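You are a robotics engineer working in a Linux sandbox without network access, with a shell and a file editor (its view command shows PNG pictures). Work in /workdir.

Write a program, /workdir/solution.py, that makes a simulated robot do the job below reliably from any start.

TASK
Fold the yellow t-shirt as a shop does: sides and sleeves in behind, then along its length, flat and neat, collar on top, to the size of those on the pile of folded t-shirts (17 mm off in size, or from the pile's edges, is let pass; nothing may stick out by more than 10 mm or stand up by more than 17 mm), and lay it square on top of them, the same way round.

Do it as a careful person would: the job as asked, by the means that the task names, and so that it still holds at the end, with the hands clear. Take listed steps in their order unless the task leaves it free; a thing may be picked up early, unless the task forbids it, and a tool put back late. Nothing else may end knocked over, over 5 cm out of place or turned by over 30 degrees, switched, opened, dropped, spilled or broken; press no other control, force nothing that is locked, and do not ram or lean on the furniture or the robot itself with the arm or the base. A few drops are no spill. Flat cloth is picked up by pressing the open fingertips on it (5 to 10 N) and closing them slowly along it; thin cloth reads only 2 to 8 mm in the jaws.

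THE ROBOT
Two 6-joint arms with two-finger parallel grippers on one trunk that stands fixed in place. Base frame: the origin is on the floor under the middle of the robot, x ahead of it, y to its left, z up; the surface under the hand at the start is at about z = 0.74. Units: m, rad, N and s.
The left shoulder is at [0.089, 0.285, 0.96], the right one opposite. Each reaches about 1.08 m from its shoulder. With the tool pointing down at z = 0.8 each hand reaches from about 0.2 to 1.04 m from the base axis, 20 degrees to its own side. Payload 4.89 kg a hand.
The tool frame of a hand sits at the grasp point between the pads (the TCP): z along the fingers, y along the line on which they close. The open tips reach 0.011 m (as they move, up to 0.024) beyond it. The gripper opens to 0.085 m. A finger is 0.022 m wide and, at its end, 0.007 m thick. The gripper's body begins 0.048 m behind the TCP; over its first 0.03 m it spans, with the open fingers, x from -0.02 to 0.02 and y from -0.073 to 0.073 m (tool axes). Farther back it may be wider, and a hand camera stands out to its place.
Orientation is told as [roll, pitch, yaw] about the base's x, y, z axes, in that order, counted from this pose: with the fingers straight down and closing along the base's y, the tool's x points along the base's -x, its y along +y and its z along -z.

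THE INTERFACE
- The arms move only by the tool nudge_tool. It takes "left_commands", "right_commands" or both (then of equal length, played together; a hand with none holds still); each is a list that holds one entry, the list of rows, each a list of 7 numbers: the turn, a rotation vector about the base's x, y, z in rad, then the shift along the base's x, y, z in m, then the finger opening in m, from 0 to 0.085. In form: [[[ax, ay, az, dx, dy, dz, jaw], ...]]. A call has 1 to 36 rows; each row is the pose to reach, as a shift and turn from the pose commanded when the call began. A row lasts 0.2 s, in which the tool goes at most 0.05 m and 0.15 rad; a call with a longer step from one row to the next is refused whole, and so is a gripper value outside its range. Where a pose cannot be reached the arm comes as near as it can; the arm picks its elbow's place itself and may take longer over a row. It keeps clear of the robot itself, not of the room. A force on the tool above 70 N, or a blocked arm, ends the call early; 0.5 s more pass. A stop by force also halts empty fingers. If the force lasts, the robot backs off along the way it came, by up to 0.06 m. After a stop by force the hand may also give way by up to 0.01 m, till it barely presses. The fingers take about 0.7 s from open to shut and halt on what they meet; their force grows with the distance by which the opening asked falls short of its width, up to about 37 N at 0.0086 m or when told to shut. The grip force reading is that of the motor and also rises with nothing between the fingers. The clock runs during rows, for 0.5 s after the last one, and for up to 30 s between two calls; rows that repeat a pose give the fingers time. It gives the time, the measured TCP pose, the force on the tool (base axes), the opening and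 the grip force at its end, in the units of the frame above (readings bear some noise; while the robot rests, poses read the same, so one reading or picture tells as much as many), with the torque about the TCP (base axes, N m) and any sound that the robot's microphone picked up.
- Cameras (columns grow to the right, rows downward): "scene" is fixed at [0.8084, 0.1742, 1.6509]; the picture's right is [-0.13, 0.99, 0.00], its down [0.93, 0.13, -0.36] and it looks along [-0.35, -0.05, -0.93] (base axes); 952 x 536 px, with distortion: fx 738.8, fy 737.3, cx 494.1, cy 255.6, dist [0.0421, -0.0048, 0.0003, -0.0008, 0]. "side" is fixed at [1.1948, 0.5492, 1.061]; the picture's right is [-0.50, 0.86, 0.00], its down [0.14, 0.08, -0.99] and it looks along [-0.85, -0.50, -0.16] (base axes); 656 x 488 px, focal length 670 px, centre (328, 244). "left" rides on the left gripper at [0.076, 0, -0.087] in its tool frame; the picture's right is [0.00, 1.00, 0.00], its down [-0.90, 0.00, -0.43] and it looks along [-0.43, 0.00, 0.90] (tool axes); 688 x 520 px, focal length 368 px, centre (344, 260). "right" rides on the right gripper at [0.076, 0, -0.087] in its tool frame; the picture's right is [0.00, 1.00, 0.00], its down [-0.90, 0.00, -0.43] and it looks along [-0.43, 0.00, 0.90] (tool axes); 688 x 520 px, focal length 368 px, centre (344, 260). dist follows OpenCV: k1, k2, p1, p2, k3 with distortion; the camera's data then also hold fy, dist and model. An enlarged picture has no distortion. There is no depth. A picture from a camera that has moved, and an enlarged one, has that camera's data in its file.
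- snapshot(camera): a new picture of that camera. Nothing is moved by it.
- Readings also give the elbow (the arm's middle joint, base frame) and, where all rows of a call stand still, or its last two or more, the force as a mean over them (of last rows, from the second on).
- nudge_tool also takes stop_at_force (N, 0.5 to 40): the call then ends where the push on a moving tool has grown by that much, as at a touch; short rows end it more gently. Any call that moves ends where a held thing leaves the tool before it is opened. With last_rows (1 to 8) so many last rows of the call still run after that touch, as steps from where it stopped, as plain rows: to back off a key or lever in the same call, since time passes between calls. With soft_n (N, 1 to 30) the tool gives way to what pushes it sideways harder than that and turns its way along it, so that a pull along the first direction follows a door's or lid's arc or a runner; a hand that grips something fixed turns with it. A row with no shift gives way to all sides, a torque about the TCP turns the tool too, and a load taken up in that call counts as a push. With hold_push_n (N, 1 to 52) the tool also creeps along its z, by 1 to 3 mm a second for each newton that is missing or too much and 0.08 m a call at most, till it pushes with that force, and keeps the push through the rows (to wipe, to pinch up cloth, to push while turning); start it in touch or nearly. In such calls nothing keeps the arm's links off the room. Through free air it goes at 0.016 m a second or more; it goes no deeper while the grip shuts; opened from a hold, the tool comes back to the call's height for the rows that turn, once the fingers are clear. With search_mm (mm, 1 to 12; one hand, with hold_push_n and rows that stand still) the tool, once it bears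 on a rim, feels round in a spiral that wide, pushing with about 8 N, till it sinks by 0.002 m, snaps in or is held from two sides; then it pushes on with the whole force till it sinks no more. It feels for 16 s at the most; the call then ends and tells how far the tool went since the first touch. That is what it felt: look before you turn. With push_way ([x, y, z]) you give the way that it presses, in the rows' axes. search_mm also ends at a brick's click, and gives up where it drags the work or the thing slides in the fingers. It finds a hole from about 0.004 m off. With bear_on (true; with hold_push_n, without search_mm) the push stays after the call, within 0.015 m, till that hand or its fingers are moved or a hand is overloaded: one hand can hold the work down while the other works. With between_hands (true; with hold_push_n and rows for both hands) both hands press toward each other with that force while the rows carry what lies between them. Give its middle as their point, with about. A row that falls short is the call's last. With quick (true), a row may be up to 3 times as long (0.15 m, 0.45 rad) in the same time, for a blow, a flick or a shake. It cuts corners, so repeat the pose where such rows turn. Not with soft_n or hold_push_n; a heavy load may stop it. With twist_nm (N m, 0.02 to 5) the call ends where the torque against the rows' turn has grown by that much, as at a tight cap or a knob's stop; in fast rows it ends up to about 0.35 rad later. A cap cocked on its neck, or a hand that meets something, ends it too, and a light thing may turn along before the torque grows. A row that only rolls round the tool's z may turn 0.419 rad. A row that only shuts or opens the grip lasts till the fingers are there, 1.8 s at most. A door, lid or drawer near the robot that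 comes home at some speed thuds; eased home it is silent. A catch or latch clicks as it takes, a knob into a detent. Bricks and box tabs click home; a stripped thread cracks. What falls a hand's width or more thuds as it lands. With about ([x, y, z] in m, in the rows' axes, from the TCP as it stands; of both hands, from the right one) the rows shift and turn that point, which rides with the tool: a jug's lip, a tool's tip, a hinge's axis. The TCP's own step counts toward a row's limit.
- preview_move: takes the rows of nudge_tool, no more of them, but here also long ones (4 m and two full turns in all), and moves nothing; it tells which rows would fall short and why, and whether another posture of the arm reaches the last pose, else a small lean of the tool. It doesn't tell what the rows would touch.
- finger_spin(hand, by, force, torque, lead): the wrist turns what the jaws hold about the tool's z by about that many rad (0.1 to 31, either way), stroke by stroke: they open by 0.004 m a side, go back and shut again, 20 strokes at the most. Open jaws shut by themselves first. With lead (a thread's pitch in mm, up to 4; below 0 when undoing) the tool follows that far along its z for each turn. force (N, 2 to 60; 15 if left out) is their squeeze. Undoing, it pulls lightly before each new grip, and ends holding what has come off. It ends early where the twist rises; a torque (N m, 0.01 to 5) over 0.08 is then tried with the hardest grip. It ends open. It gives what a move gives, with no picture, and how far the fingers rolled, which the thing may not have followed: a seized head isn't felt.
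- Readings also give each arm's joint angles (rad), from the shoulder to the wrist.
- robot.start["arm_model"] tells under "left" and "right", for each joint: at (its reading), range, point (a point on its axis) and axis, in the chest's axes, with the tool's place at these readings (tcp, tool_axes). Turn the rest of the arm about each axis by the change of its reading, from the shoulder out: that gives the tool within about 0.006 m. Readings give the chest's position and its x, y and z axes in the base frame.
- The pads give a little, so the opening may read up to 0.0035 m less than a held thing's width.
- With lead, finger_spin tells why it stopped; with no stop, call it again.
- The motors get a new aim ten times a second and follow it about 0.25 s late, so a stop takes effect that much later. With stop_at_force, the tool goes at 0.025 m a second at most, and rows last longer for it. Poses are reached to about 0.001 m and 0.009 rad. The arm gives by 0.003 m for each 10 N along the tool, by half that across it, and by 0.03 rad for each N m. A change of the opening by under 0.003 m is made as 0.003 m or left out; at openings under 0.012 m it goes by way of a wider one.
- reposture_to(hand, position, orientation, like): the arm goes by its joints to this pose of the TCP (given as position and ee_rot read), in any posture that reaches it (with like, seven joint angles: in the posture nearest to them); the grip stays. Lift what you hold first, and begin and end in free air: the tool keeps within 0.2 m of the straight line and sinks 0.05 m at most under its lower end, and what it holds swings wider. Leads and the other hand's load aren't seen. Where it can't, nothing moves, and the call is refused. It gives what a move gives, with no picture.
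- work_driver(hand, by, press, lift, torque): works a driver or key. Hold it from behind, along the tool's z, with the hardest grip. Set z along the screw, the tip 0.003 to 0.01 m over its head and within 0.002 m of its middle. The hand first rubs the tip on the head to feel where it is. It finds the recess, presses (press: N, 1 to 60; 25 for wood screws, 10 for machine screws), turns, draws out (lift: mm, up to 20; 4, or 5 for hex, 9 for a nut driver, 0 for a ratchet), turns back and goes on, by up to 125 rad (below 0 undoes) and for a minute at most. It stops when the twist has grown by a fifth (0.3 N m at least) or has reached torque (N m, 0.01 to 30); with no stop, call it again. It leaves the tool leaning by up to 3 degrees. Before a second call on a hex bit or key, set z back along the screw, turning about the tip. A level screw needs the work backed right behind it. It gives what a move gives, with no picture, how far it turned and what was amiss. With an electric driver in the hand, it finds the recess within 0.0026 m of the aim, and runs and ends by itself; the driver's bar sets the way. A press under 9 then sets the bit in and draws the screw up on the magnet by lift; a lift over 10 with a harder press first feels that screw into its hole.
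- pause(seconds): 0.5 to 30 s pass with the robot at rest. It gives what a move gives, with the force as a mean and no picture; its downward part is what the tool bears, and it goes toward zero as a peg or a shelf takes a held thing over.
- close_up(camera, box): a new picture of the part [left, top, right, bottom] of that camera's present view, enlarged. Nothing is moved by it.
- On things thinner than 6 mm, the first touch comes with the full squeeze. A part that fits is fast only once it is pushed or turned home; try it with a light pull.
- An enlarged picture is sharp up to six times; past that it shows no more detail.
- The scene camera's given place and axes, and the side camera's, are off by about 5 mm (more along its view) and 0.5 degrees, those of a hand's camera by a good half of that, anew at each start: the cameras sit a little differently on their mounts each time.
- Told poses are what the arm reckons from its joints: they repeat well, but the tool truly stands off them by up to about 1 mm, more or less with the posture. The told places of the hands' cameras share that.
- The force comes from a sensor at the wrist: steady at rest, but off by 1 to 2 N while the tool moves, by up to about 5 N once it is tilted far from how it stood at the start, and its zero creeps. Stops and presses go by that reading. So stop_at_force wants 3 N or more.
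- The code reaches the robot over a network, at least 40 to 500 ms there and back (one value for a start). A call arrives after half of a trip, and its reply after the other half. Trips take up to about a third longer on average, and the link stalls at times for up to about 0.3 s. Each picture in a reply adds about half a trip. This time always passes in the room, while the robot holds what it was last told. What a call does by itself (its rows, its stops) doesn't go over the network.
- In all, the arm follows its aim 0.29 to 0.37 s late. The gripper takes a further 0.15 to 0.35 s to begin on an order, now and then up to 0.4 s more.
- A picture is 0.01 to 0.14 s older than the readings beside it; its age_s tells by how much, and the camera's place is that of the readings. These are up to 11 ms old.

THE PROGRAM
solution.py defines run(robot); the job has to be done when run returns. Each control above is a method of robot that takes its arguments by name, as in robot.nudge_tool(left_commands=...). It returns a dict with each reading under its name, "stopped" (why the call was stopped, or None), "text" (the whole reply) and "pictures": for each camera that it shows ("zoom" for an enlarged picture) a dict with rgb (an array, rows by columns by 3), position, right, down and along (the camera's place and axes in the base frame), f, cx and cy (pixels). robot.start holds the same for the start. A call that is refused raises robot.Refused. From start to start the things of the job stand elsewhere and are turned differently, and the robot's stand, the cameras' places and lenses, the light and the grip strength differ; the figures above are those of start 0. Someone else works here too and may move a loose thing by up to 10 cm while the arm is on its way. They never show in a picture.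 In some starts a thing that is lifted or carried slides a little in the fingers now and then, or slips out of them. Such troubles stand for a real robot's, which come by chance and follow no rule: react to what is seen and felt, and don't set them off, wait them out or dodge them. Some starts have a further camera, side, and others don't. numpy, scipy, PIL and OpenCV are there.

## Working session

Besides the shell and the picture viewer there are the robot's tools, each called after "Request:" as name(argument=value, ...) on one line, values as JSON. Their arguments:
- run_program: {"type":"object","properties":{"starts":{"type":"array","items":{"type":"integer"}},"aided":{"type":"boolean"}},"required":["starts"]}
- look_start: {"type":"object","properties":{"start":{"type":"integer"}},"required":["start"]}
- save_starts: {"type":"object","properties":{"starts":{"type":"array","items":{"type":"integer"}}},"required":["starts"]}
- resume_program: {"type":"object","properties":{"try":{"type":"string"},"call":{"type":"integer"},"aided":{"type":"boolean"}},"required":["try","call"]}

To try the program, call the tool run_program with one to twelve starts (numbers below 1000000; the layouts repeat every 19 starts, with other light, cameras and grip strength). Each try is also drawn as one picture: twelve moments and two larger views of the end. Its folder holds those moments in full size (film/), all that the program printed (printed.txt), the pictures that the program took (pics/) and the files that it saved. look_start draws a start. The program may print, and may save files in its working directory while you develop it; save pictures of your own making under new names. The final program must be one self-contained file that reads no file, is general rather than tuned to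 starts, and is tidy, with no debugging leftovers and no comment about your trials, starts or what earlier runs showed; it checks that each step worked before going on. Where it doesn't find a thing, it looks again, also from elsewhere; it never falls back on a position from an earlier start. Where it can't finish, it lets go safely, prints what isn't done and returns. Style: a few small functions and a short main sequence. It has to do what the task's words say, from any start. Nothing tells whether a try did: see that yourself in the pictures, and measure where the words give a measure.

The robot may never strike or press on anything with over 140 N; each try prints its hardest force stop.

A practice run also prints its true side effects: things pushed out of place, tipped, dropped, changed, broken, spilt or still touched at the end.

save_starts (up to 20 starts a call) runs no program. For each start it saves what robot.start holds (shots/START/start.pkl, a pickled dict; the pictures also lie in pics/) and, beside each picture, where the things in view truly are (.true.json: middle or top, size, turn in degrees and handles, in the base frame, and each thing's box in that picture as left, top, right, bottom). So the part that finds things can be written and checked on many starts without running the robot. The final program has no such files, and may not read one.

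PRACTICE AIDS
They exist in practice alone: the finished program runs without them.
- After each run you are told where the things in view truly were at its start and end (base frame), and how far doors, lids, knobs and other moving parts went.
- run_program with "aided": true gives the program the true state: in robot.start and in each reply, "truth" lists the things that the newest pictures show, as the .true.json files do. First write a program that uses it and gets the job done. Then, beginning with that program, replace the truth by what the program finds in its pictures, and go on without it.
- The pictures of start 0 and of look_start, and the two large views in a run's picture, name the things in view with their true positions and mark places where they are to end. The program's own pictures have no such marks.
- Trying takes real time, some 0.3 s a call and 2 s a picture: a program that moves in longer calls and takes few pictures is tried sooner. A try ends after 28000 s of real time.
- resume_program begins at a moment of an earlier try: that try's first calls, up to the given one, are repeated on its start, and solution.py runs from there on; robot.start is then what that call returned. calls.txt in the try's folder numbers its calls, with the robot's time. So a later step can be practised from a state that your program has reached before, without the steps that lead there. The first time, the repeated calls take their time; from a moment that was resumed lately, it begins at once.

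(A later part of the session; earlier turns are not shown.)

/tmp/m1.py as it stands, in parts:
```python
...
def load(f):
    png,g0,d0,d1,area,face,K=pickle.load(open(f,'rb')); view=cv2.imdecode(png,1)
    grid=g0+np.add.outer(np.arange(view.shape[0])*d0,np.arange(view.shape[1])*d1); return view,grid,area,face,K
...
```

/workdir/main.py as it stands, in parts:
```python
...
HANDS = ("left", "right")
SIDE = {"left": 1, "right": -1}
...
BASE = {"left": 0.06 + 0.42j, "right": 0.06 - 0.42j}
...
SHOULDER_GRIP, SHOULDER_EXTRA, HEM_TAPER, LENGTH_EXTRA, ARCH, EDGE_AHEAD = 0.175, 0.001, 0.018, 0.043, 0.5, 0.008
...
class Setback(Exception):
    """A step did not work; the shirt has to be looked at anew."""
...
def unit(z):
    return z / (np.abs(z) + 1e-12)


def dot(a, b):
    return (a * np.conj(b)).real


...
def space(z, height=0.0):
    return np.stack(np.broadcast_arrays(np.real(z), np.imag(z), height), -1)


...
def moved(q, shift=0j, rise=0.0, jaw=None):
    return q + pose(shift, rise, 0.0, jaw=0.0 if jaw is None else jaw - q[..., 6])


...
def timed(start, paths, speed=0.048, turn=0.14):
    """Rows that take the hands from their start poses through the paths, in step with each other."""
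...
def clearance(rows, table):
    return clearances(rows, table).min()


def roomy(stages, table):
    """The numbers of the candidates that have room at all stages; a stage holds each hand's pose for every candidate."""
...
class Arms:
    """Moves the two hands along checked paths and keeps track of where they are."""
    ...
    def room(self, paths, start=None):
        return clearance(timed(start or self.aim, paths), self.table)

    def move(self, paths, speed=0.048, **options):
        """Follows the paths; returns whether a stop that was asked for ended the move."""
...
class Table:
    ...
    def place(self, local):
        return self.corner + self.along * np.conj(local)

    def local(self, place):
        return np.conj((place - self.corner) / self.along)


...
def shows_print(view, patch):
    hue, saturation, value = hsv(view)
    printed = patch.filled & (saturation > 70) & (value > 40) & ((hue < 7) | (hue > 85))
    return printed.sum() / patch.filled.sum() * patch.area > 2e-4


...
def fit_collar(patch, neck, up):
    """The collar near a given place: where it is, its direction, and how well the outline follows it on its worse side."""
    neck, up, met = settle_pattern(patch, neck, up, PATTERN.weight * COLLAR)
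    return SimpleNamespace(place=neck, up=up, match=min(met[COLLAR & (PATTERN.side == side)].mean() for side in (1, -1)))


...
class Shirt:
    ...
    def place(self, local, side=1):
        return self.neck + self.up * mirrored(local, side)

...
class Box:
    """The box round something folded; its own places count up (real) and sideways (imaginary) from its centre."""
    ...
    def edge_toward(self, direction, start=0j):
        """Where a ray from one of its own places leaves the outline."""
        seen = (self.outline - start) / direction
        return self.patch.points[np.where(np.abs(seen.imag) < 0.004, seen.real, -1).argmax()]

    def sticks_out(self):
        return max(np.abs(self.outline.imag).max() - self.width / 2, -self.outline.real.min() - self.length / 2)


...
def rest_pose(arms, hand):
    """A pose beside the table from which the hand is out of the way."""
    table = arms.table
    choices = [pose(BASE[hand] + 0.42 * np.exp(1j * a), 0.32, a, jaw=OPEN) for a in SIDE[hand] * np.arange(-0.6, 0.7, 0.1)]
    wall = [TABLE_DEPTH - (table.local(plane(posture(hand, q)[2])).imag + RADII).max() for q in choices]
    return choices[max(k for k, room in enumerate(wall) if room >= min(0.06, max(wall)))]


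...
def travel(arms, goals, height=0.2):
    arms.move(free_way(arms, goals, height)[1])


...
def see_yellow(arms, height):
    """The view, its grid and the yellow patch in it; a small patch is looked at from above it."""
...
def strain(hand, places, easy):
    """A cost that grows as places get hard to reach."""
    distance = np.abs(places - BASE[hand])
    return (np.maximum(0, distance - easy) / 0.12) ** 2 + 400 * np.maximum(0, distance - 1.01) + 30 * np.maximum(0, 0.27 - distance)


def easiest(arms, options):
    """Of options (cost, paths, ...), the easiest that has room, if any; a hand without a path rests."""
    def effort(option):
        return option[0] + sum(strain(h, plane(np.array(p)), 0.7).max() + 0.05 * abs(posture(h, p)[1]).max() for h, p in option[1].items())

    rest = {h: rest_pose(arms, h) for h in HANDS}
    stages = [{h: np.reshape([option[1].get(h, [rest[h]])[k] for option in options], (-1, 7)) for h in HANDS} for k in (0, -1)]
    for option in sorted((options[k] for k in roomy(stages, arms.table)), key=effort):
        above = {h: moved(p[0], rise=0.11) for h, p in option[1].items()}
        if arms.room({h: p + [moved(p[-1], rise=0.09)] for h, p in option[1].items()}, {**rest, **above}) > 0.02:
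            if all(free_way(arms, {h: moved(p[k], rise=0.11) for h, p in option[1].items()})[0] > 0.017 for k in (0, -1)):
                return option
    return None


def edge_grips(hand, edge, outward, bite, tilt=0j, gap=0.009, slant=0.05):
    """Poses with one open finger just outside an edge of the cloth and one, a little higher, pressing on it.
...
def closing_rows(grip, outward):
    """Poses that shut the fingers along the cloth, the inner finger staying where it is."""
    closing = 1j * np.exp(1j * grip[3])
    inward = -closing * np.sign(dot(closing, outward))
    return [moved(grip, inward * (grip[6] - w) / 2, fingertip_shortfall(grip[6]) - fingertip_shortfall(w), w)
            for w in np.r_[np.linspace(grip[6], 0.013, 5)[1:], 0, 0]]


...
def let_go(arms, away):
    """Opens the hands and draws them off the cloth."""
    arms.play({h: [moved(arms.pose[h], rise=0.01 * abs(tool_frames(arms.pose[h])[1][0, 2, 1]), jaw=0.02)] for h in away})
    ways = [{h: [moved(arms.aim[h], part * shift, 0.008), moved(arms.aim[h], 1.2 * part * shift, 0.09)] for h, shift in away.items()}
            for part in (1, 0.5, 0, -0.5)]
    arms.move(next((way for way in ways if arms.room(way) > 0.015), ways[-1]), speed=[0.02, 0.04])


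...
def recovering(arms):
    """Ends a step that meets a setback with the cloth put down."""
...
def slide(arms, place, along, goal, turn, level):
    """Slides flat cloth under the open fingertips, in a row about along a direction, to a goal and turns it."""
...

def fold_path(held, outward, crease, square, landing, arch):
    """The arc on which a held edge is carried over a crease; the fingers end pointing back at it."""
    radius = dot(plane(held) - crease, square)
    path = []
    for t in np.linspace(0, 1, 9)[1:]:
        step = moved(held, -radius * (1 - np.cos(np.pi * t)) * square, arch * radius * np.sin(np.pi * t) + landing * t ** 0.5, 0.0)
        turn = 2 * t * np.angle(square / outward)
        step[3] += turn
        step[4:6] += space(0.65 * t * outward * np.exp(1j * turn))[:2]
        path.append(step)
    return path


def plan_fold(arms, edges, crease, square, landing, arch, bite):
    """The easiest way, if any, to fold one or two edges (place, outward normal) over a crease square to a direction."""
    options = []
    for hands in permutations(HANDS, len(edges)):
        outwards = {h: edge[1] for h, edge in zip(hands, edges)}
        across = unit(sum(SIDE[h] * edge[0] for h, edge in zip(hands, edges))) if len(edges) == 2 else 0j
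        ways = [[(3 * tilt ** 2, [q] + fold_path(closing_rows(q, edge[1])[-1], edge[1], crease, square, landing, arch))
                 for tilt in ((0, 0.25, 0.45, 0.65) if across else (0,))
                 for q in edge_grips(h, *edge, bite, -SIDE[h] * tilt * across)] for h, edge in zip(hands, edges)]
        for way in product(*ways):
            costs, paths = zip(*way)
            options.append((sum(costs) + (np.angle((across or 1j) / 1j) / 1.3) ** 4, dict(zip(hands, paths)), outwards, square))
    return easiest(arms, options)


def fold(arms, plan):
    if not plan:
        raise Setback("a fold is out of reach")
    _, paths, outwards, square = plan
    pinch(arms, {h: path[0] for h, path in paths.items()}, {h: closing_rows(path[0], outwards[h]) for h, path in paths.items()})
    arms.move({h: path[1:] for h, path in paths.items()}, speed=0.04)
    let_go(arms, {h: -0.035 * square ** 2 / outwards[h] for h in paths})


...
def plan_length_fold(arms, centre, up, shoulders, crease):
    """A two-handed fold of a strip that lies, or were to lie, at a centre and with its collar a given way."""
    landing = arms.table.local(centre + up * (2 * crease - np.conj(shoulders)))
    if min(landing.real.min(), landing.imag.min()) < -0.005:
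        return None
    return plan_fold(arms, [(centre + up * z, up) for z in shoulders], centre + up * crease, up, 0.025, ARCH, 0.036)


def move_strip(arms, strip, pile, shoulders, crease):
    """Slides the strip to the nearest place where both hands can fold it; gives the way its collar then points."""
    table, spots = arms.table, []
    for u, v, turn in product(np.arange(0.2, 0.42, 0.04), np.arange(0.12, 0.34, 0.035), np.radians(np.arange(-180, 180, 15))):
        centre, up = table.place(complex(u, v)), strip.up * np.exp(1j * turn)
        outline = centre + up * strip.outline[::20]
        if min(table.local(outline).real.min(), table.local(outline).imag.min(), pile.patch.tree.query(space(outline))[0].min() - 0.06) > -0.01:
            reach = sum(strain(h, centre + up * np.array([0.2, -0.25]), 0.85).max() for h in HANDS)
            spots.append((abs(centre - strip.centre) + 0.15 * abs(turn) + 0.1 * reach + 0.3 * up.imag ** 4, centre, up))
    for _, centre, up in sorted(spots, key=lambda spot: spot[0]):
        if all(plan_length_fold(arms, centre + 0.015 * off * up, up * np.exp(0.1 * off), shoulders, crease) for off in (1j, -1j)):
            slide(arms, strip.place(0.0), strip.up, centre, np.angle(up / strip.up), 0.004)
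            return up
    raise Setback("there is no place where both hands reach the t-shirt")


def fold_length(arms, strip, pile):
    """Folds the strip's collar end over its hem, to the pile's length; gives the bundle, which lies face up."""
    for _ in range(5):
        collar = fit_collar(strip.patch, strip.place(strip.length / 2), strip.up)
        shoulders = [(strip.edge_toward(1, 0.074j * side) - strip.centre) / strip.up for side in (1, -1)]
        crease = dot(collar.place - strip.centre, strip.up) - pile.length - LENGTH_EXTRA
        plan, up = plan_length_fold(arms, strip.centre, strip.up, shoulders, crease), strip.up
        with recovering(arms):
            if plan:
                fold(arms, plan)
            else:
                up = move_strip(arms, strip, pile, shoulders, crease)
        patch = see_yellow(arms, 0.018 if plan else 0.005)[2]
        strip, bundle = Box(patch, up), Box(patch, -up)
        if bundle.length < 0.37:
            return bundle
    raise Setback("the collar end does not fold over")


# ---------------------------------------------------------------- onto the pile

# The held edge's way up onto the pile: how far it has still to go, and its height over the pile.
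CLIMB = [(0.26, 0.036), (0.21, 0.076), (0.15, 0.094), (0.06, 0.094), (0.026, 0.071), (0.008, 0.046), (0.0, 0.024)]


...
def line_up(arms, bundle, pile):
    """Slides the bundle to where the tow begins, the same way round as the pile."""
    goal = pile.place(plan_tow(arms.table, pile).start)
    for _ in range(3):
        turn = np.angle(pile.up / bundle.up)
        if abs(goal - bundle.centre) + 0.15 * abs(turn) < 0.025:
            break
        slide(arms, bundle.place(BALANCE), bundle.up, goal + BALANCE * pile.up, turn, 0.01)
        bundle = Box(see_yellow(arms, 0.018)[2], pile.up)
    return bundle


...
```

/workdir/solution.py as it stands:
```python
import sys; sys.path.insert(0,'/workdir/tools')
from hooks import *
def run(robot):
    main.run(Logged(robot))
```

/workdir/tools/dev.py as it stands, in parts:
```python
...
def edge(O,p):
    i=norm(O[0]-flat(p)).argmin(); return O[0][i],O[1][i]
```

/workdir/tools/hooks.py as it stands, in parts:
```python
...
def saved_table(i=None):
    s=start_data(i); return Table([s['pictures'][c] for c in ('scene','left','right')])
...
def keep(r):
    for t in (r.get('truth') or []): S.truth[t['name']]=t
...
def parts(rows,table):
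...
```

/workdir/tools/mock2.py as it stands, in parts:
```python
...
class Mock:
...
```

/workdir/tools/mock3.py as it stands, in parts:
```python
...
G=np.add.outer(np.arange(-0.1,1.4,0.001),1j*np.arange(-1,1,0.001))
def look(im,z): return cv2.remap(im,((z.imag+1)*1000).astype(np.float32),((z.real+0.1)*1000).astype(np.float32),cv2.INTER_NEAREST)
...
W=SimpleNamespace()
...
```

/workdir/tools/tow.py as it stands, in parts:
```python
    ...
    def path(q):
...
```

```bash
cd /workdir && cp main.py tools/main_v39.py && python3 - <<'E'
import re
s=open('main.py').read()
s=s.replace('''def fold_path(held, outward, crease, square, landing, arch):
    """The arc on which a held edge is carried over a crease; the fingers end pointing back at it."""''','''def fold_path(held, outward, crease, square, landing, arch, lean):
    """The arc on which a held edge is carried over a crease; the fingers end leaning back toward it."""''')
s=s.replace("space(0.65 * t * outward * np.exp(1j * turn))","space(lean * t * outward * np.exp(1j * turn))")
s=s.replace('''        ways = [[(3 * tilt ** 2, [q] + fold_path(closing_rows(q, edge[1])[-1], edge[1], crease, square, landing, arch))
                 for tilt in ((0, 0.25, 0.45, 0.65) if across else (0,))
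                 for q in edge_grips(h, *edge, bite, -SIDE[h] * tilt * across)] for h, edge in zip(hands, edges)]
''','''        ways = [[(3 * tilt ** 2 + 4 * (0.65 - lean), [q] + fold_path(closing_rows(q, edge[1])[-1], edge[1], crease, square, landing, arch, lean))
                 for tilt in ((0, 0.25, 0.45, 0.65) if across else (0,))
                 for q in edge_grips(h, *edge, bite, -SIDE[h] * tilt * across) for lean in (0.65, 0.3, 0.0)] for h, edge in zip(hands, edges)]
''')
s=s.replace('''    ways = [{h: [moved(arms.aim[h], part * shift, 0.008), moved(arms.aim[h], 1.2 * part * shift, 0.09)] for h, shift in away.items()}
            for part in (1, 0.5, 0, -0.5)]
    arms.move(next((way for way in ways if arms.room(way) > 0.015), ways[-1]), speed=[0.02, 0.04])
''','''    ways = [{h: [moved(arms.aim[h], part * shift, 0.008), moved(arms.aim[h], 1.2 * part * shift, 0.09) * [1, 1, 1, 1, lean, lean, 1]]
             for h, shift in away.items()} for part in (1, 0.5, 0, -0.5) for lean in (1, 0.5, 0)]
    arms.move(max(ways, key=lambda way: min(0.015, arms.room(way))), speed=[0.02, 0.04])
''')
open('main.py','w').write(s)
E
cat > /tmp/dbg9.py <<'E'
import sys,pickle,time; sys.path[:0]=['/workdir/tools','/workdir']
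from hooks import *
from mock2 import Mock
real=main.easiest
def peek(arms,options):
    res=[]; rest={h:rest_pose(arms,h) for h in HANDS}
    for o in options:
        rows=timed({**rest,**{h:moved(p[0],rise=.11) for h,p in o[1].items()}},o[1]); res.append((clearance(rows,arms.table),o[0],list(o[1]),parts(rows,arms.table)))
    res.sort(key=lambda r:-r[0]); r=real(arms,options); print('   ',len(options),res[0], 'chosen',r and (r[0],list(r[1])))
main.easiest=peek
st=5
table=saved_table(st); arms=Arms(Mock(st,[]),table); main.travel(arms,{})
up=table.along*np.exp(-1j*np.radians(24)); hem=table.place(.32+.18j)-.22*up
for side in (1,-1):
    sq=1j*side*up; print(np.round(table.local(hem+.15*sq+.02*up),2))
    plan_fold(arms,[(hem+.15*sq+.02*up,sq)],hem+.075*sq,sq,.016,.8,.018)
E
mkdir -p /tmp/runs/999_start0; cd /tmp/runs/999_start0 && python3 /tmp/dbg9.py
```

```text
(0.2-0.04j)
    12 (np.float64(0.060000000000000046), np.float64(2.6), ['left'], '') chosen (np.float64(1.4000000000000001), ['right'])
(0.08+0.24j)
    12 (np.float64(-0.022888871293250304), np.float64(1.4000000000000001), ['right'], 'r.near -0.021@0.3 r.shoulder -0.023@0.3') chosen None
```

```bash
cd /workdir && python3 - <<'E'
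s=open('main.py').read()
old=s[s.index("def plan_fold("):s.index("def fold(arms, plan)")]
new='''def plan_fold(arms, edges, crease, square, landing, arch, bite):
    """The easiest way, if any, to fold one or two edges (place, outward normal) over a crease square to a direction."""
    def ways(hand, edge, outward, inward):
        return [(3 * tilt ** 2 + 4 * (0.65 - lean), [q] + fold_path(closing_rows(q, outward)[-1], outward, crease, square, landing, arch, lean))
                for tilt in (0, 0.25, 0.45, 0.65) for q in edge_grips(hand, edge, outward, bite, tilt * inward) for lean in (0.65, 0.3, 0.0)]

    options = []
    for hands in permutations(HANDS, len(edges)):
        held = dict(zip(hands, edges))
        across = unit(held["left"][0] - held["right"][0]) if len(edges) == 2 else None
        for way in product(*(ways(h, *held[h], -SIDE[h] * across if across else unit(BASE[h] - held[h][0])) for h in hands)):
            costs, paths = zip(*way)
            cost = sum(costs) + (np.angle((across or 1j) / 1j) / 1.3) ** 4
            options.append((cost, dict(zip(hands, paths)), {h: held[h][1] for h in hands}, square))
    return easiest(arms, options)


'''
s=s.replace(old,new)
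s=s.replace("for k in (0, -1)]\n    for option in sorted(","for k in (0, -1, -3, 2)]\n    for option in sorted(")
open('main.py','w').write(s)
E
grep -n "stages = " main.py; cd /tmp/runs/999_start0 && python3 /tmp/dbg9.py
```

```text
649:    stages = [{h: np.reshape([option[1].get(h, [rest[h]])[k] for option in options], (-1, 7)) for h in HANDS} for k in (0, -1, -3, 2)]
(0.2-0.04j)Traceback (most recent call last):
  File "/tmp/dbg9.py", line 16, in <module>
    plan_fold(arms,[(hem+.15*sq+.02*up,sq)],hem+.075*sq,sq,.016,.8,.018)
    ~~~~~~~~~^^^^^^^^^^^^^^^^^^^^^^^^^^^^^^^^^^^^^^^^^^^^^^^^^^^^^^^^^^^
  File "/workdir/main.py", line 950, in plan_fold
    return easiest(arms, options)
  File "/tmp/dbg9.py", line 9, in peek
    res.sort(key=lambda r:-r[0]); r=real(arms,options); print('   ',len(options),res[0], 'chosen',r and (r[0],list(r[1])))
                                    ~~~~^^^^^^^^^^^^^^
  File "/workdir/tools/hooks.py", line 46, in wrapped
    r=f(*a,**k)
  File "/workdir/main.py", line 649, in easiest
    stages = [{h: np.reshape([option[1].get(h, [rest[h]])[k] for option in options], (-1, 7)) for h in HANDS} for k in (0, -1, -3, 2)]
                              ~~~~~~~~~~~~~~~~~~~~~~~~~~~^^^
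IndexError: list index out of range
```

```bash
cd /workdir && python3 - <<'E'
s=open('main.py').read()
s=s.replace('''    stages = [{h: np.reshape([option[1].get(h, [rest[h]])[k] for option in options], (-1, 7)) for h in HANDS} for k in (0, -1, -3, 2)]
    for option in sorted((options[k] for k in roomy(stages, arms.table)), key=effort):
''','''    paths = {h: [option[1].get(h, [rest[h]]) for option in options] for h in HANDS}
    stages = [{h: np.reshape([p[round(t * (len(p) - 1))] for p in paths[h]], (-1, 7)) for h in HANDS} for t in (0, 1, 0.7, 0.35)]
    for option in sorted((options[k] for k in roomy(stages, arms.table)), key=effort)[:40]:
''')
old=s[s.index("def move_strip("):s.index("# ---------------------------------------------------------------- onto the pile")]
new='''def move_strip(arms, strip, pile, shoulders, crease):
    """Slides the strip to the nearest place where both hands can fold it; gives the way its collar then points."""
    table, spots = arms.table, []
    for u, v, turn in product(np.arange(0.2, 0.42, 0.02), np.arange(0.115, 0.34, 0.02), np.radians(np.arange(-45, 46, 7.5))):
        centre, up = table.place(complex(u, v)), strip.up * np.exp(1j * turn)
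        outline = centre + up * strip.outline[::20]
        if min(table.local(outline).real.min(), table.local(outline).imag.min(), pile.patch.tree.query(space(outline))[0].min() - 0.045) > -0.01:
            reach = sum(strain(h, centre + up * np.array([0.2, -0.25]), 0.85).max() for h in HANDS)
            spots.append((abs(centre - strip.centre) + 0.15 * abs(turn) + 0.1 * reach + 0.3 * abs(up.imag), centre, up))
    for _, centre, up in sorted(spots, key=lambda spot: spot[0])[:300]:
        if all(plan_length_fold(arms, centre + 0.008 * off * up, up * np.exp(0.04 * off), shoulders, crease) for off in (1j, -1j)):
            slide(arms, strip.place(0.0), strip.up, centre, np.angle(up / strip.up), 0.004)
            return up
    raise Setback("there is no place where both hands reach the t-shirt")


def is_neat(bundle, pile):
    return (bundle.face_up and bundle.sticks_out() < 0.025
            and abs(bundle.length - pile.length) < 0.04 and abs(bundle.width - pile.width) < 0.03)


def see_bundle(arms, up):
    view, _, patch = see_yellow(arms, 0.018)
    bundle = Box(patch, up)
    bundle.face_up = shows_print(view, patch)
    return bundle


def fold_length(arms, strip, pile):
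    """Folds the strip's collar end over its hem, to the pile's length; gives the bundle, which lies face up."""
    for _ in range(5):
        collar = fit_collar(strip.patch, strip.place(strip.length / 2), strip.up)
        shoulders = [(strip.edge_toward(1, 0.074j * side) - strip.centre) / strip.up for side in (1, -1)]
        crease = dot(collar.place - strip.centre, strip.up) - pile.length - LENGTH_EXTRA
        plan, up = plan_length_fold(arms, strip.centre, strip.up, shoulders, crease), strip.up
        with recovering(arms):
            if plan:
                fold(arms, plan)
            else:
                up = move_strip(arms, strip, pile, shoulders, crease)
        bundle = see_bundle(arms, -up)
        if is_neat(bundle, pile):
            return bundle
        strip = Box(bundle.patch, up)
        if strip.length < 0.38:
            break
    raise Setback("the collar end does not fold over")


'''
s=s.replace(old,new)
s=s.replace('''        bundle = Box(see_yellow(arms, 0.018)[2], pile.up)
    return bundle
''','''        bundle = see_bundle(arms, pile.up)
    if not is_neat(bundle, pile) or abs(goal - bundle.centre) > 0.04:
        raise Setback("the folded t-shirt does not lie ready")
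    return bundle
''')
s=s.replace('''        bundle = Box(see_yellow(arms, 0.018)[2], pile.up)
        if abs(bundle.centre - pile.centre) < 0.24:''','''        bundle = see_bundle(arms, pile.up)
        if abs(bundle.centre - pile.centre) < 0.24 or not is_neat(bundle, pile):''')
open('main.py','w').write(s)
E
cd /tmp/runs/999_start0 && python3 /tmp/dbg9.py; cat /workdir/tools/mock3.py | head -80
```

```text
(0.2-0.04j)
    48 (np.float64(0.060000000000000046), np.float64(2.6), ['left'], '') chosen (np.float64(0.6075), ['right'])
(0.08+0.24j)
    48 (np.float64(0.060000000000000046), np.float64(0.6075), ['right'], '') chosen (np.float64(0.1875), ['right'])
"""dry run with a synthetic cloth: python3 tools/mock3.py START..."""
import sys,os,pickle,glob,json,time; sys.path[:0]=['/workdir/tools','/workdir']
import numpy as np, cv2
from mock2 import Mock,R0
import solution, hooks; from hooks import *
G=np.add.outer(np.arange(-0.1,1.4,0.001),1j*np.arange(-1,1,0.001))
def look(im,z): return cv2.remap(im,((z.imag+1)*1000).astype(np.float32),((z.real+0.1)*1000).astype(np.float32),cv2.INTER_NEAREST)
def poly(z): return cv2.fillPoly(np.zeros(G.shape,np.uint8),[np.c_[(z.imag+1)*1000,(z.real+.1)*1000].round().astype(np.int32)],1)
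half=np.array([z for _,z in HALF_OUTLINE]); OUT=np.r_[half,np.conj(half[::-1])]
W=SimpleNamespace()
def flat(neck,up,face): W.mask=poly(neck+up*OUT); W.face=face; W.print=neck-0.15*up; W.h=0.003; W.heap=None
class M(Mock):
    def snapshot(s,camera):
        if camera not in HANDS: return dict(s.st)
        R=s.R[camera]; pos=s.p[camera]+R@[0.076,0,-0.087]
        p=dict(position=pos,right=R@[0,1,0],down=R@[-.9026,0,-.4305],along=R@[-.4305,0,.9026],f=368,cx=344,cy=260)
        c,r=np.meshgrid(np.arange(688),np.arange(520)); d=p['along']+((c-344)/368)[...,None]*p['right']+((r-260)/368)[...,None]*p['down']
        hit=lambda h:plane(pos+d*((TABLE_Z+h-pos[2])/np.minimum(d[...,2],-1e-3))[...,None])
        im=np.full((520,688,3),(190,185,175),np.uint8)
        z=hit(0.033); on=look(W.pile,z)>0; im[on]=(60,90,170); im[on&(abs(z-W.pc)<0.03)]=(200,60,60)
        z=hit(W.h); on=look(W.mask,z)>0; im[on]=(220,170,40)
        if W.face: im[on&(abs(z-W.print)<0.03)]=(30,60,160)
        p['rgb']=im; return dict(s.st,pictures={camera:p})
def laid(r,arms,plan):
    if plan.body is None:
        k=np.argmin([abs(plane(q)-W.cuff) for q in plan.grips.values()]); sg=SIDE[list(plan.grips)[k]]
        cuff=plan.end+sg*0.25*plan.turned
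        for side in (1,-1):
            a,b=mirrored(CUFF_TOP,side),mirrored(HEM_CORNER,-side)
            up=-sg*plan.turned/unit(b-a); neck=cuff-up*a
            if dot(neck-plan.end,plan.forward)<0: break
        flat(neck,up,side*W.sg>0); W.mask*=(dot(G-plan.end,plan.forward)<0.02)
    else: flat(plan.end+0.085*plan.forward,plan.forward,not W.face)
def planned(r,arms,edges,crease,square,*a): W.crease=crease
def slid(r,arms,place,along,goal,turn,level): W.mask=look(W.mask,(G-goal)*np.exp(-1j*turn)+place); W.print=goal+(W.print-place)*np.exp(1j*turn); W.heap=W.heap and (W.heap[0],goal+(W.heap[1]-place)*np.exp(1j*turn),W.heap[2]); W.cuff=goal+(W.cuff-place)*np.exp(1j*turn)
wrap(main,'plan_fold',planned); wrap(main,'slide',slid)
def folded(r,arms,plan):
    crease,square=W.crease,plan[3]
    if len(plan[1])==1 and not W.__dict__.pop('half',0): W.half=1; W.mask=W.mask*((dot(G-crease,square)<0)|(abs(G-plane(list(plan[1].values())[0][0]))>0.17)).astype(np.uint8)
    else:
        keep=dot(G-crease,square)<0; W.mask=(W.mask|look(W.mask,G-2*dot(G-crease,square)*square))*keep.astype(np.uint8)
def stacked(r,arms,bundle,pile,*a,**k): W.mask=look(W.mask,(G-pile.centre)/pile.up*bundle.up+bundle.centre); W.h=.05
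wrap(main,'lay_out',laid); wrap(main,'fold',folded); wrap(main,'tow',stacked)
for st in map(int,sys.argv[1:]):
    d=f'/tmp/runs/999_start{st}'; os.makedirs(d,exist_ok=True); os.chdir(d); os.system('rm -f *'); S.k=S.n=0; np.random.seed(st); W.sg=1 if st%38<19 else -1
    seen=pickle.load(open(f'/workdir/runs/025_start{st%19}/seen.pkl','rb')); P=seen['pile']; W.pile=poly(P.points); W.pc=P.centre
    W.mask=poly(seen['shirt'][2].points); W.face=False; W.h=0.003; W.print=0; W.heap=None
    m=M(st,[]); t=time.time()
    real=main.see_shirt; first=[1]
    def see(arms,before=None):
        r=real(arms,before)
        if first:
            first.clear(); seen['shirt'][2].tree=cKDTree(space(seen['shirt'][2].points)); r=Shirt(*seen['shirt']); a,b=max(combinations(r.corners(),2),key=lambda ab:abs(ab[0][0]-ab[1][0])+ab[0][2]+ab[1][2]); W.cuff=min((a[0],b[0]),key=lambda z:S.arms.table.local(z).real)
            return r
        return r
    main.see_shirt=see; solution.run(m); main.see_shirt=real
    print('=====',st,'clock',m.st['clock'],'cpu %.0f'%(time.time()-t),flush=True); os.system(r'grep -v "^\[" log.txt | grep -v "   K " | grep -v "^begin\|WHY" | uniq -c | cut -c5- | sed "s/{.neck.*//" | cut -c1-170 | head -60')
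```

```bash
cd /workdir && python3 - <<'E'
s=open('tools/mock3.py').read()
s=s.replace("W.mask=(W.mask|look(W.mask,G-2*dot(G-crease,square)*square))*keep.astype(np.uint8)","W.mask=(W.mask|look(W.mask,G-2*dot(G-crease,square)*square))*keep.astype(np.uint8)\n        if W.mask.sum()<60000: W.face=True; W.print=G[W.mask>0].mean()")
s=s.replace("W.h=.05\n","W.h=.05; W.print=pile.centre\n")
open('tools/mock3.py','w').write(s)
E
(python3 tools/mock3.py 5 6 7 > /tmp/m1.txt 2>&1 &) ; python3 tools/mock3.py 8 9 18 > /tmp/m2.txt 2>&1; sleep 5; cat /tmp/m1.txt /tmp/m2.txt | grep -v "PINCH\|NO OPTION" | sed 's/ grips.*//' | cut -c1-130
```

```text
===== 5 clock 156.4 cpu 21
  1    PILE (0.916-0.391j) local (0.69+0.185j) yaw 153.8 size 0.220 0.177 h 0.034
  1    SHIRT area 0.036 up False score 99 uneven 18.94 collar 0.59 at (0.41+0.25j) dir 85
  1    SHIRT area 0.036 up False score 98 uneven 18.94 collar 0.55 at (0.41+0.25j) dir 74
  1    PLAN cost 1.16 end (0.46+0.27j) forward 5
  1    SHIRT area 0.111 up True score 330 uneven 7.61 collar 1.00 at (0.35+0.26j) dir 148
  1    PLAN cost 3.76 end (0.46+0.29j) forward 10
  1    SHIRT area 0.140 up False score 404 uneven 0.70 collar 0.96 at (0.34+0.27j) dir 10
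  1    SHIRT area 0.105 up False score 268 uneven 4.24 collar 0.89 at (0.33+0.31j) dir 10
  1    SHIRT area 0.079 up False score 166 uneven 8.52 collar 0.89 at (0.32+0.28j) dir 10
  1    SHIRT area 0.069 up False score 134 uneven 9.07 collar 0.89 at (0.34+0.27j) dir 10
  1    BOX strip 0.420 x 0.168 extent [-0.21  -0.094  0.093] top 0.813 local (0.336+0.268j)
  1    SLIDE (0.34+0.27j) (0.34+0.12j) 0.26
  1    PRINT Setback: the collar end does not fold over
===== 6 clock 173.4 cpu 32
  1    PILE (0.958-0.187j) local (0.728+0.237j) yaw -171.7 size 0.221 0.181 h 0.034
  1    SHIRT area 0.036 up False score 96 uneven 18.94 collar 0.59 at (0.35+0.15j) dir 58
  1    SHIRT area 0.036 up False score 98 uneven 18.94 collar 0.59 at (0.35+0.15j) dir 58
  1    PLAN cost 0.22 end (0.22+0.27j) forward 160
  1    SHIRT area 0.111 up False score 333 uneven 7.13 collar 1.00 at (0.33+0.23j) dir 17
  1    PLAN cost 0.16 end (0.18+0.29j) forward 165
  1    SHIRT area 0.140 up True score 409 uneven 0.66 collar 1.00 at (0.3+0.26j) dir 165
  1    PLAN cost 1.93 end (0.44+0.27j) forward -5
  1    SHIRT area 0.140 up False score 403 uneven 0.65 collar 0.96 at (0.32+0.28j) dir -5
  1    SHIRT area 0.105 up False score 272 uneven 4.16 collar 0.92 at (0.32+0.33j) dir -5
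  1    SHIRT area 0.071 up False score 139 uneven 8.80 collar 0.92 at (0.32+0.28j) dir -5
  1    BOX strip 0.420 x 0.171 extent [-0.211 -0.095  0.096] top 0.813 local (0.315+0.281j)
  1    SLIDE (0.32+0.28j) (0.32+0.24j) 0.0
  1    SLIDE (0.32+0.24j) (0.32+0.22j) 0.0
  1    PRINT Setback: the collar end does not fold over
===== 7 clock 210.8 cpu 44
  1    PILE (0.92-0.339j) local (0.686+0.293j) yaw -161.9 size 0.219 0.179 h 0.034
  1    SHIRT area 0.034 up False score 96 uneven 18.94 collar 0.59 at (0.34+0.17j) dir 91
  1    SHIRT area 0.034 up False score 96 uneven 18.94 collar 0.58 at (0.34+0.17j) dir 90
  1    PLAN cost 1.79 end (0.5+0.25j) forward -5
  1    SHIRT area 0.111 up True score 334 uneven 7.78 collar 1.00 at (0.39+0.26j) dir 138
  1    PLAN cost 1.94 end (0.44+0.27j) forward -5
  1    SHIRT area 0.140 up False score 408 uneven 0.63 collar 1.00 at (0.32+0.28j) dir -5
  1    SHIRT area 0.105 up False score 271 uneven 4.22 collar 0.92 at (0.32+0.33j) dir -5
  1    SHIRT area 0.080 up False score 170 uneven 8.41 collar 0.92 at (0.3+0.3j) dir -5
  1    SHIRT area 0.070 up False score 139 uneven 9.00 collar 0.92 at (0.32+0.28j) dir -5
  1    BOX strip 0.419 x 0.170 extent [-0.211 -0.094  0.094] top 0.813 local (0.315+0.281j)
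  1    BOX bundle 0.251 x 0.171 extent [-0.126 -0.091  0.091] top 0.813 local (0.135+0.296j)
  1    PILE (0.92-0.339j) local (0.686+0.293j) yaw -161.9 size 0.219 0.179 h 0.034
  1    SLIDE (0.15+0.3j) (0.46+0.44j) 1.8
  1    BOX lined 0.252 x 0.171 extent [-0.126 -0.091  0.092] top 0.813 local (0.466+0.458j)
  1    MARKS lined hem(-302,-46,1) hem(-294,21,1) cuff(-289,62,5) cuff(-305,-129,1) neck(-242,61,1)
  1    BOX onpile 0.257 x 0.174 extent [-0.129 -0.094  0.092] top 0.813 local (0.685+0.293j)
  1    RESULT off (0.3-1j) turn -0.1 misfit 20 peak 69 at (81+53j) level 26
  1    MARKS onpile hem(-213,-305,1) hem(-205,-239,1) cuff(-200,-197,5) cuff(-216,-388,1) neck(-153,-198,1)
  1    BOX onpile 0.257 x 0.174 extent [-0.129 -0.094  0.092] top 0.813 local (0.685+0.293j)
  1    RESULT off (0.3-1j) turn -0.1 misfit 20 peak 69 at (81+53j) level 26
  1    MARKS onpile hem(-213,-305,1) hem(-205,-239,1) cuff(-200,-197,5) cuff(-216,-388,1) neck(-153,-198,1)
  1    BOX onpile 0.257 x 0.174 extent [-0.129 -0.094  0.092] top 0.813 local (0.685+0.293j)
  1    RESULT off (0.3-1j) turn -0.1 misfit 20 peak 69 at (81+53j) level 26
  1    MARKS onpile hem(-213,-305,1) hem(-205,-239,1) cuff(-200,-197,5) cuff(-216,-388,1) neck(-153,-198,1)
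  1    BOX onpile 0.257 x 0.174 extent [-0.129 -0.094  0.092] top 0.813 local (0.685+0.293j)
  1    RESULT off (0.3-1j) turn -0.1 misfit 20 peak 69 at (81+53j) level 26
  1    MARKS onpile hem(-213,-305,1) hem(-205,-239,1) cuff(-200,-197,5) cuff(-216,-388,1) neck(-153,-198,1)
  1    BOX onpile 0.257 x 0.174 extent [-0.129 -0.094  0.092] top 0.813 local (0.685+0.293j)
  1    RESULT off (0.3-1j) turn -0.1 misfit 20 peak 69 at (81+53j) level 26
  1    MARKS onpile hem(-213,-305,1) hem(-205,-239,1) cuff(-200,-197,5) cuff(-216,-388,1) neck(-153,-198,1)
===== 8 clock 160.1 cpu 31
  1    PILE (0.98-0.524j) local (0.694+0.274j) yaw 166.8 size 0.221 0.181 h 0.034
  1    SHIRT area 0.035 up False score 98 uneven 18.94 collar 0.53 at (0.37+0.26j) dir 44
  1    SHIRT area 0.035 up False score 98 uneven 18.94 collar 0.55 at (0.37+0.26j) dir 45
  1    PLAN cost 2.89 end (0.44+0.25j) forward 0
  1    SHIRT area 0.112 up True score 332 uneven 7.04 collar 1.00 at (0.33+0.25j) dir 143
  1    PLAN cost 3.97 end (0.42+0.27j) forward 5
  1    SHIRT area 0.140 up False score 410 uneven 0.65 collar 0.96 at (0.3+0.26j) dir 5
  1    SHIRT area 0.106 up False score 274 uneven 4.19 collar 0.93 at (0.29+0.3j) dir 5
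  1    SHIRT area 0.080 up False score 172 uneven 8.31 collar 0.93 at (0.28+0.27j) dir 5
  1    SHIRT area 0.071 up False score 141 uneven 8.80 collar 0.93 at (0.3+0.26j) dir 5
  1    BOX strip 0.420 x 0.172 extent [-0.211 -0.095  0.096] top 0.813 local (0.295+0.259j)
  1    SLIDE (0.3+0.26j) (0.32+0.14j) 0.39
  1    PRINT Setback: the collar end does not fold over
===== 9 clock 186.3 cpu 89
  1    PILE (0.932-0.454j) local (0.698+0.2j) yaw -163.8 size 0.218 0.178 h 0.034
  1    SHIRT area 0.035 up False score 99 uneven 18.94 collar 0.55 at (0.37+0.27j) dir 89
  1    SHIRT area 0.035 up False score 100 uneven 18.94 collar 0.56 at (0.37+0.27j) dir 89
  1    SLIDE (0.37+0.27j) (0.22+0.22j) 0.0
  1    SHIRT area 0.035 up False score 100 uneven 18.94 collar 0.54 at (0.22+0.22j) dir 89
  1    SLIDE (0.22+0.22j) (0.22+0.22j) 0.52
  1    SHIRT area 0.035 up False score 98 uneven 18.94 collar 0.56 at (0.22+0.22j) dir 58
  1    PLAN cost 2.82 end (0.46+0.25j) forward 15
  1    SHIRT area 0.111 up True score 333 uneven 7.06 collar 0.96 at (0.35+0.22j) dir 158
  1    PLAN cost 5.21 end (0.46+0.25j) forward 5
  1    SHIRT area 0.140 up False score 402 uneven 0.68 collar 0.96 at (0.34+0.24j) dir 5
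  1    SHIRT area 0.105 up False score 270 uneven 4.24 collar 0.89 at (0.33+0.28j) dir 5
  1    SHIRT area 0.079 up False score 165 uneven 8.44 collar 0.89 at (0.32+0.25j) dir 5
  1    SHIRT area 0.069 up False score 136 uneven 9.06 collar 0.89 at (0.34+0.24j) dir 5
  1    BOX strip 0.420 x 0.168 extent [-0.211 -0.094  0.094] top 0.813 local (0.335+0.239j)
  1    SLIDE (0.34+0.24j) (0.34+0.12j) 0.0
  1    PRINT Setback: the collar end does not fold over
===== 18 clock 159.9 cpu 16
  1    PILE (0.921-0.532j) local (0.635+0.282j) yaw -179.2 size 0.220 0.180 h 0.032
  1    SHIRT area 0.034 up False score 98 uneven 18.94 collar 0.56 at (0.42+0.17j) dir 66
  1    SHIRT area 0.034 up False score 96 uneven 18.94 collar 0.56 at (0.42+0.17j) dir 67
  1    PLAN cost 2.81 end (0.44+0.25j) forward 0
  1    SHIRT area 0.111 up True score 330 uneven 6.99 collar 1.00 at (0.33+0.25j) dir 143
  1    PLAN cost 4.10 end (0.42+0.27j) forward 5
  1    SHIRT area 0.141 up False score 403 uneven 0.65 collar 0.93 at (0.3+0.26j) dir 5
  1    SHIRT area 0.106 up False score 273 uneven 4.19 collar 0.89 at (0.29+0.3j) dir 5
  1    SHIRT area 0.080 up False score 170 uneven 8.36 collar 0.89 at (0.28+0.27j) dir 5
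  1    SHIRT area 0.070 up False score 137 uneven 8.86 collar 0.89 at (0.3+0.26j) dir 5
  1    BOX strip 0.420 x 0.171 extent [-0.211 -0.094  0.095] top 0.813 local (0.295+0.259j)
  1    PRINT Setback: there is no place where both hands reach the t-shirt
  1    SLIDE (0.29+0.26j) (0.32+0.14j) 0.39
  1    PRINT Setback: the collar end does not fold over
```

```bash
cd /workdir && sed -i 's/for lean in (0.65, 0.3, 0.0)\]/for lean in (0.65, 0.3, 0.0, -0.3)]/' main.py && cat > /tmp/feasM.py <<'E'
import sys,pickle,time; sys.path[:0]=['/workdir/tools','/workdir']
import hooks; from hooks import *
hooks.say=lambda *a:None
from mock2 import Mock
def _e(arms,options):
    paths = {h: [option[1][h] for option in options] for h in HANDS}
    stages = [{h: np.reshape([p[round(t * (len(p) - 1))] for p in paths[h]], (-1, 7)) for h in HANDS} for t in (0, 1, 0.7, 0.35)]
    k=roomy(stages,arms.table)
    return min((options[i][0] for i in k),default=None)
main.easiest=_e
for st in map(int,sys.argv[1:]):
    table=saved_table(st); arms=Arms(Mock(st,[]),table); pile=pickle.load(open(f'/workdir/runs/025_start{st}/seen.pkl','rb'))['pile']; tree=cKDTree(space(pile.points))
    print('stand',st); t=time.time()
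    for d in (-15,0,15):
        up=table.along*np.exp(-1j*np.radians(d)); s=''
        for v in (.11,.14,.17,.20,.23,.26):
            for u in (.24,.26,.28,.30,.32,.34,.36):
                c=table.place(complex(u,v)); o=c+up*np.array([.21+.09j,.21,.21-.09j,-.21+.09j,-.21-.09j])
                ok=tree.query(space(o))[0].min()>.03 and (table.local(c+up*(-.29+np.array([.074j,-.074j]))).real.min()>-.025) and table.local(o).imag.min()>-.015 and table.local(o).real.min()>-.015
                r=ok and plan_fold(arms,[(c+up*z,up) for z in (.19+.074j,.19-.074j)],c-.05*up,up,.025,.5,.036)
                s+='-' if not ok else '.' if r is None else str(min(9,int(r)))
            s+=' '
        print(d,s,flush=True)
    print(time.time()-t)
E
cd /tmp/runs/999_start0; (python3 /tmp/feasM.py 5 6 7 > /tmp/m1.txt &); python3 /tmp/feasM.py 8 9 18; sleep 8; cat /tmp/m1.txt
```

```text
stand 8
-15 ------- --43322 --33222 --3323- --37..- --...-- 
0 --4443. --444.. --54... --....- --....- --....- 
15 ------- --..... --..... --..... --..... --....- 
8.52357292175293
stand 9
-15 ------- --7544- --.733- --.853- --..533 --..... 
0 --7554- --7654- --7654- --76..- --....- --....- 
15 ------- --6..-- --...-- --...-- --....- --....- 
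9.757088899612427
stand 18
-15 ------- --4---- --3---- --3---- --3---- --.---- 
0 --44--- --44--- --54--- --..--- --..--- --..--- 
15 ------- --..--- --..--- --.---- --.---- --.---- 
5.2819578647613525
stand 5
-15 ------- --755-- --86--- --.7--- --.85-- --..5-- 
0 --655-- --755-- --7654- --765-- --766-- --....- 
15 ------- --5555- --566-- --6..-- --...-- --..--- 
6.56343674659729
stand 6
-15 ------- --55443 --65444 --64444 --65444 --55444 
0 --53300 --53320 --54422 --54433 --64443 --65444 
15 ------- --42100 --42200 --42200 --43220 --43331 
10.989640235900879
stand 7
-15 ------- --55444 --554-- --55--- --755-- --654-- 
0 --5443- --644-- --6544- --6554- --655-- --6554- 
15 ------- --4322- --433-- --5424- --535-- --55--- 
10.576414108276367
```

```bash
cd /workdir && python3 - <<'E'
s=open('tools/mock3.py').read()
s=s.replace("    crease,square=W.crease,plan[3]\n","    crease,square=W.crease,plan[3]\n    if W.mask.sum()<76000: crease=crease+.03*square\n")
open('tools/mock3.py','w').write(s)
E
(python3 tools/mock3.py 5 6 3 > /tmp/m1.txt 2>&1 &) ; python3 tools/mock3.py 8 9 18 > /tmp/m2.txt 2>&1; sleep 5; cat /tmp/m1.txt /tmp/m2.txt | grep -v "PINCH\|NO OPTION\|SHIRT\|MARKS\|PLAN\|onpile\|PILE" | uniq | cut -c1-130
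```

```text
===== 5 clock 227.2 cpu 57
  1    BOX strip 0.420 x 0.168 extent [-0.21  -0.094  0.093] top 0.813 local (0.336+0.268j)
  1    SLIDE (0.34+0.27j) (0.34+0.12j) 0.26
  1    BOX bundle 0.237 x 0.170 extent [-0.119 -0.09   0.09 ] top 0.813 local (0.183+0.129j)
  1    SLIDE (0.2+0.13j) (0.38+0.23j) 1.02
  1    BOX lined 0.237 x 0.170 extent [-0.119 -0.09   0.09 ] top 0.813 local (0.373+0.239j)
  1    RESULT off (0.4-0.5j) turn 0.1 misfit 12 peak 69 at (83+44j) level 27
===== 6 clock 228.9 cpu 47
  1    BOX strip 0.420 x 0.171 extent [-0.211 -0.095  0.096] top 0.813 local (0.315+0.281j)
  1    BOX bundle 0.225 x 0.174 extent [-0.113 -0.092  0.092] top 0.813 local (0.176+0.293j)
  1    SLIDE (0.19+0.29j) (0.5+0.45j) 1.63
  1    BOX lined 0.224 x 0.175 extent [-0.113 -0.092  0.092] top 0.813 local (0.497+0.462j)
  1    RESULT off (0.8-2.5j) turn 0.1 misfit 6 peak 69 at (75+54j) level 27
   REACH left 0.85362255953034 0.9150771462855496
Traceback (most recent call last):
  File "/workdir/tools/mock3.py", line 58, in <module>
    main.see_shirt=see; solution.run(m); main.see_shirt=real
                        ~~~~~~~~~~~~^^^
  File "/workdir/solution.py", line 4, in run
    main.run(Logged(robot))
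    ~~~~~~~~^^^^^^^^^^^^^^^
  File "/workdir/main.py", line 1171, in run
    stack(arms, bundle, pile)
    ~~~~~^^^^^^^^^^^^^^^^^^^^
  File "/workdir/main.py", line 1143, in stack
    tow(arms, line_up(arms, bundle, pile), pile, bite, least)
    ~~~^^^^^^^^^^^^^^^^^^^^^^^^^^^^^^^^^^^^^^^^^^^^^^^^^^^^^^
  File "/workdir/tools/hooks.py", line 46, in wrapped
    r=f(*a,**k)
  File "/workdir/tools/hooks.py", line 46, in wrapped
    r=f(*a,**k)
  File "/workdir/main.py", line 1107, in tow
    arms.move({hand: path[len(closing):]}, 0.045)
    ~~~~~~~~~^^^^^^^^^^^^^^^^^^^^^^^^^^^^^^^^^^^^
  File "/workdir/tools/hooks.py", line 118, in move
    try: return _move(s,paths,*a,**k)
                ~~~~~^^^^^^^^^^^^^^^^
  File "/workdir/main.py", line 228, in move
    touched = self.play({h: rows[h] for h in paths}, **options)
  File "/workdir/main.py", line 242, in play
    self.reading = self.robot.nudge_tool(**commands, **options)
                   ~~~~~~~~~~~~~~~~~~~~~^^^^^^^^^^^^^^^^^^^^^^^
  File "/workdir/tools/hooks.py", line 31, in call
    r=getattr(s.r,name)(**kw); S.n+=1; keep(r); t=truth('yellow')
  File "/workdir/tools/mock2.py", line 17, in nudge_tool
    assert dp.max()<=0.05*q and dr.max()<=0.15*q,(dp.max(),dr.max())
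           ^^^^^^^^^^^^^^^^^^^^^^^^^^^^^^^^^^^^^
AssertionError: (np.float64(0.04531447009027849), np.float64(0.23029117338398641))
===== 8 clock 246.7 cpu 61
  1    BOX strip 0.420 x 0.172 extent [-0.211 -0.095  0.096] top 0.813 local (0.295+0.259j)
  1    SLIDE (0.3+0.26j) (0.3+0.16j) 0.52
  1    SLIDE (0.3+0.16j) (0.3+0.18j) 0.13
  1    BOX bundle 0.237 x 0.174 extent [-0.119 -0.092  0.092] top 0.813 local (0.17+0.256j)
  1    SLIDE (0.18+0.25j) (0.4+0.38j) 0.78
  1    BOX lined 0.237 x 0.174 extent [-0.119 -0.092  0.092] top 0.813 local (0.397+0.399j)
  1    RESULT off (0.6-2.6j) turn 0.1 misfit 12 peak 69 at (83+52j) level 27
===== 9 clock 271.3 cpu 124
  1    SLIDE (0.37+0.27j) (0.22+0.22j) 0.0
  1    SLIDE (0.22+0.22j) (0.22+0.22j) 0.52
  1    BOX strip 0.420 x 0.168 extent [-0.211 -0.094  0.094] top 0.813 local (0.335+0.239j)
  1    SLIDE (0.34+0.24j) (0.32+0.16j) 0.52
  1    SLIDE (0.31+0.16j) (0.32+0.14j) -0.13
  1    BOX bundle 0.236 x 0.171 extent [-0.119 -0.091  0.091] top 0.813 local (0.177+0.178j)
  1    SLIDE (0.19+0.17j) (0.5+0.44j) 1.56
  1    BOX lined 0.235 x 0.171 extent [-0.118 -0.091  0.09 ] top 0.813 local (0.501+0.454j)
  1    RESULT off (0.5+0.4j) turn -0.1 misfit 12 peak 69 at (74+55j) level 27
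===== 18 clock 242.9 cpu 34
  1    BOX strip 0.420 x 0.171 extent [-0.211 -0.094  0.095] top 0.813 local (0.295+0.259j)
  1    SLIDE (0.3+0.26j) (0.3+0.16j) 0.52
  1    SLIDE (0.3+0.16j) (0.3+0.18j) 0.13
  1    BOX bundle 0.236 x 0.173 extent [-0.118 -0.092  0.092] top 0.813 local (0.172+0.255j)
  1    SLIDE (0.18+0.25j) (0.38+0.44j) 1.02
  1    BOX lined 0.236 x 0.173 extent [-0.119 -0.091  0.092] top 0.813 local (0.376+0.456j)
  1    RESULT off (0.3-0.9j) turn 0.1 misfit 12 peak 69 at (78+61j) level 28
```

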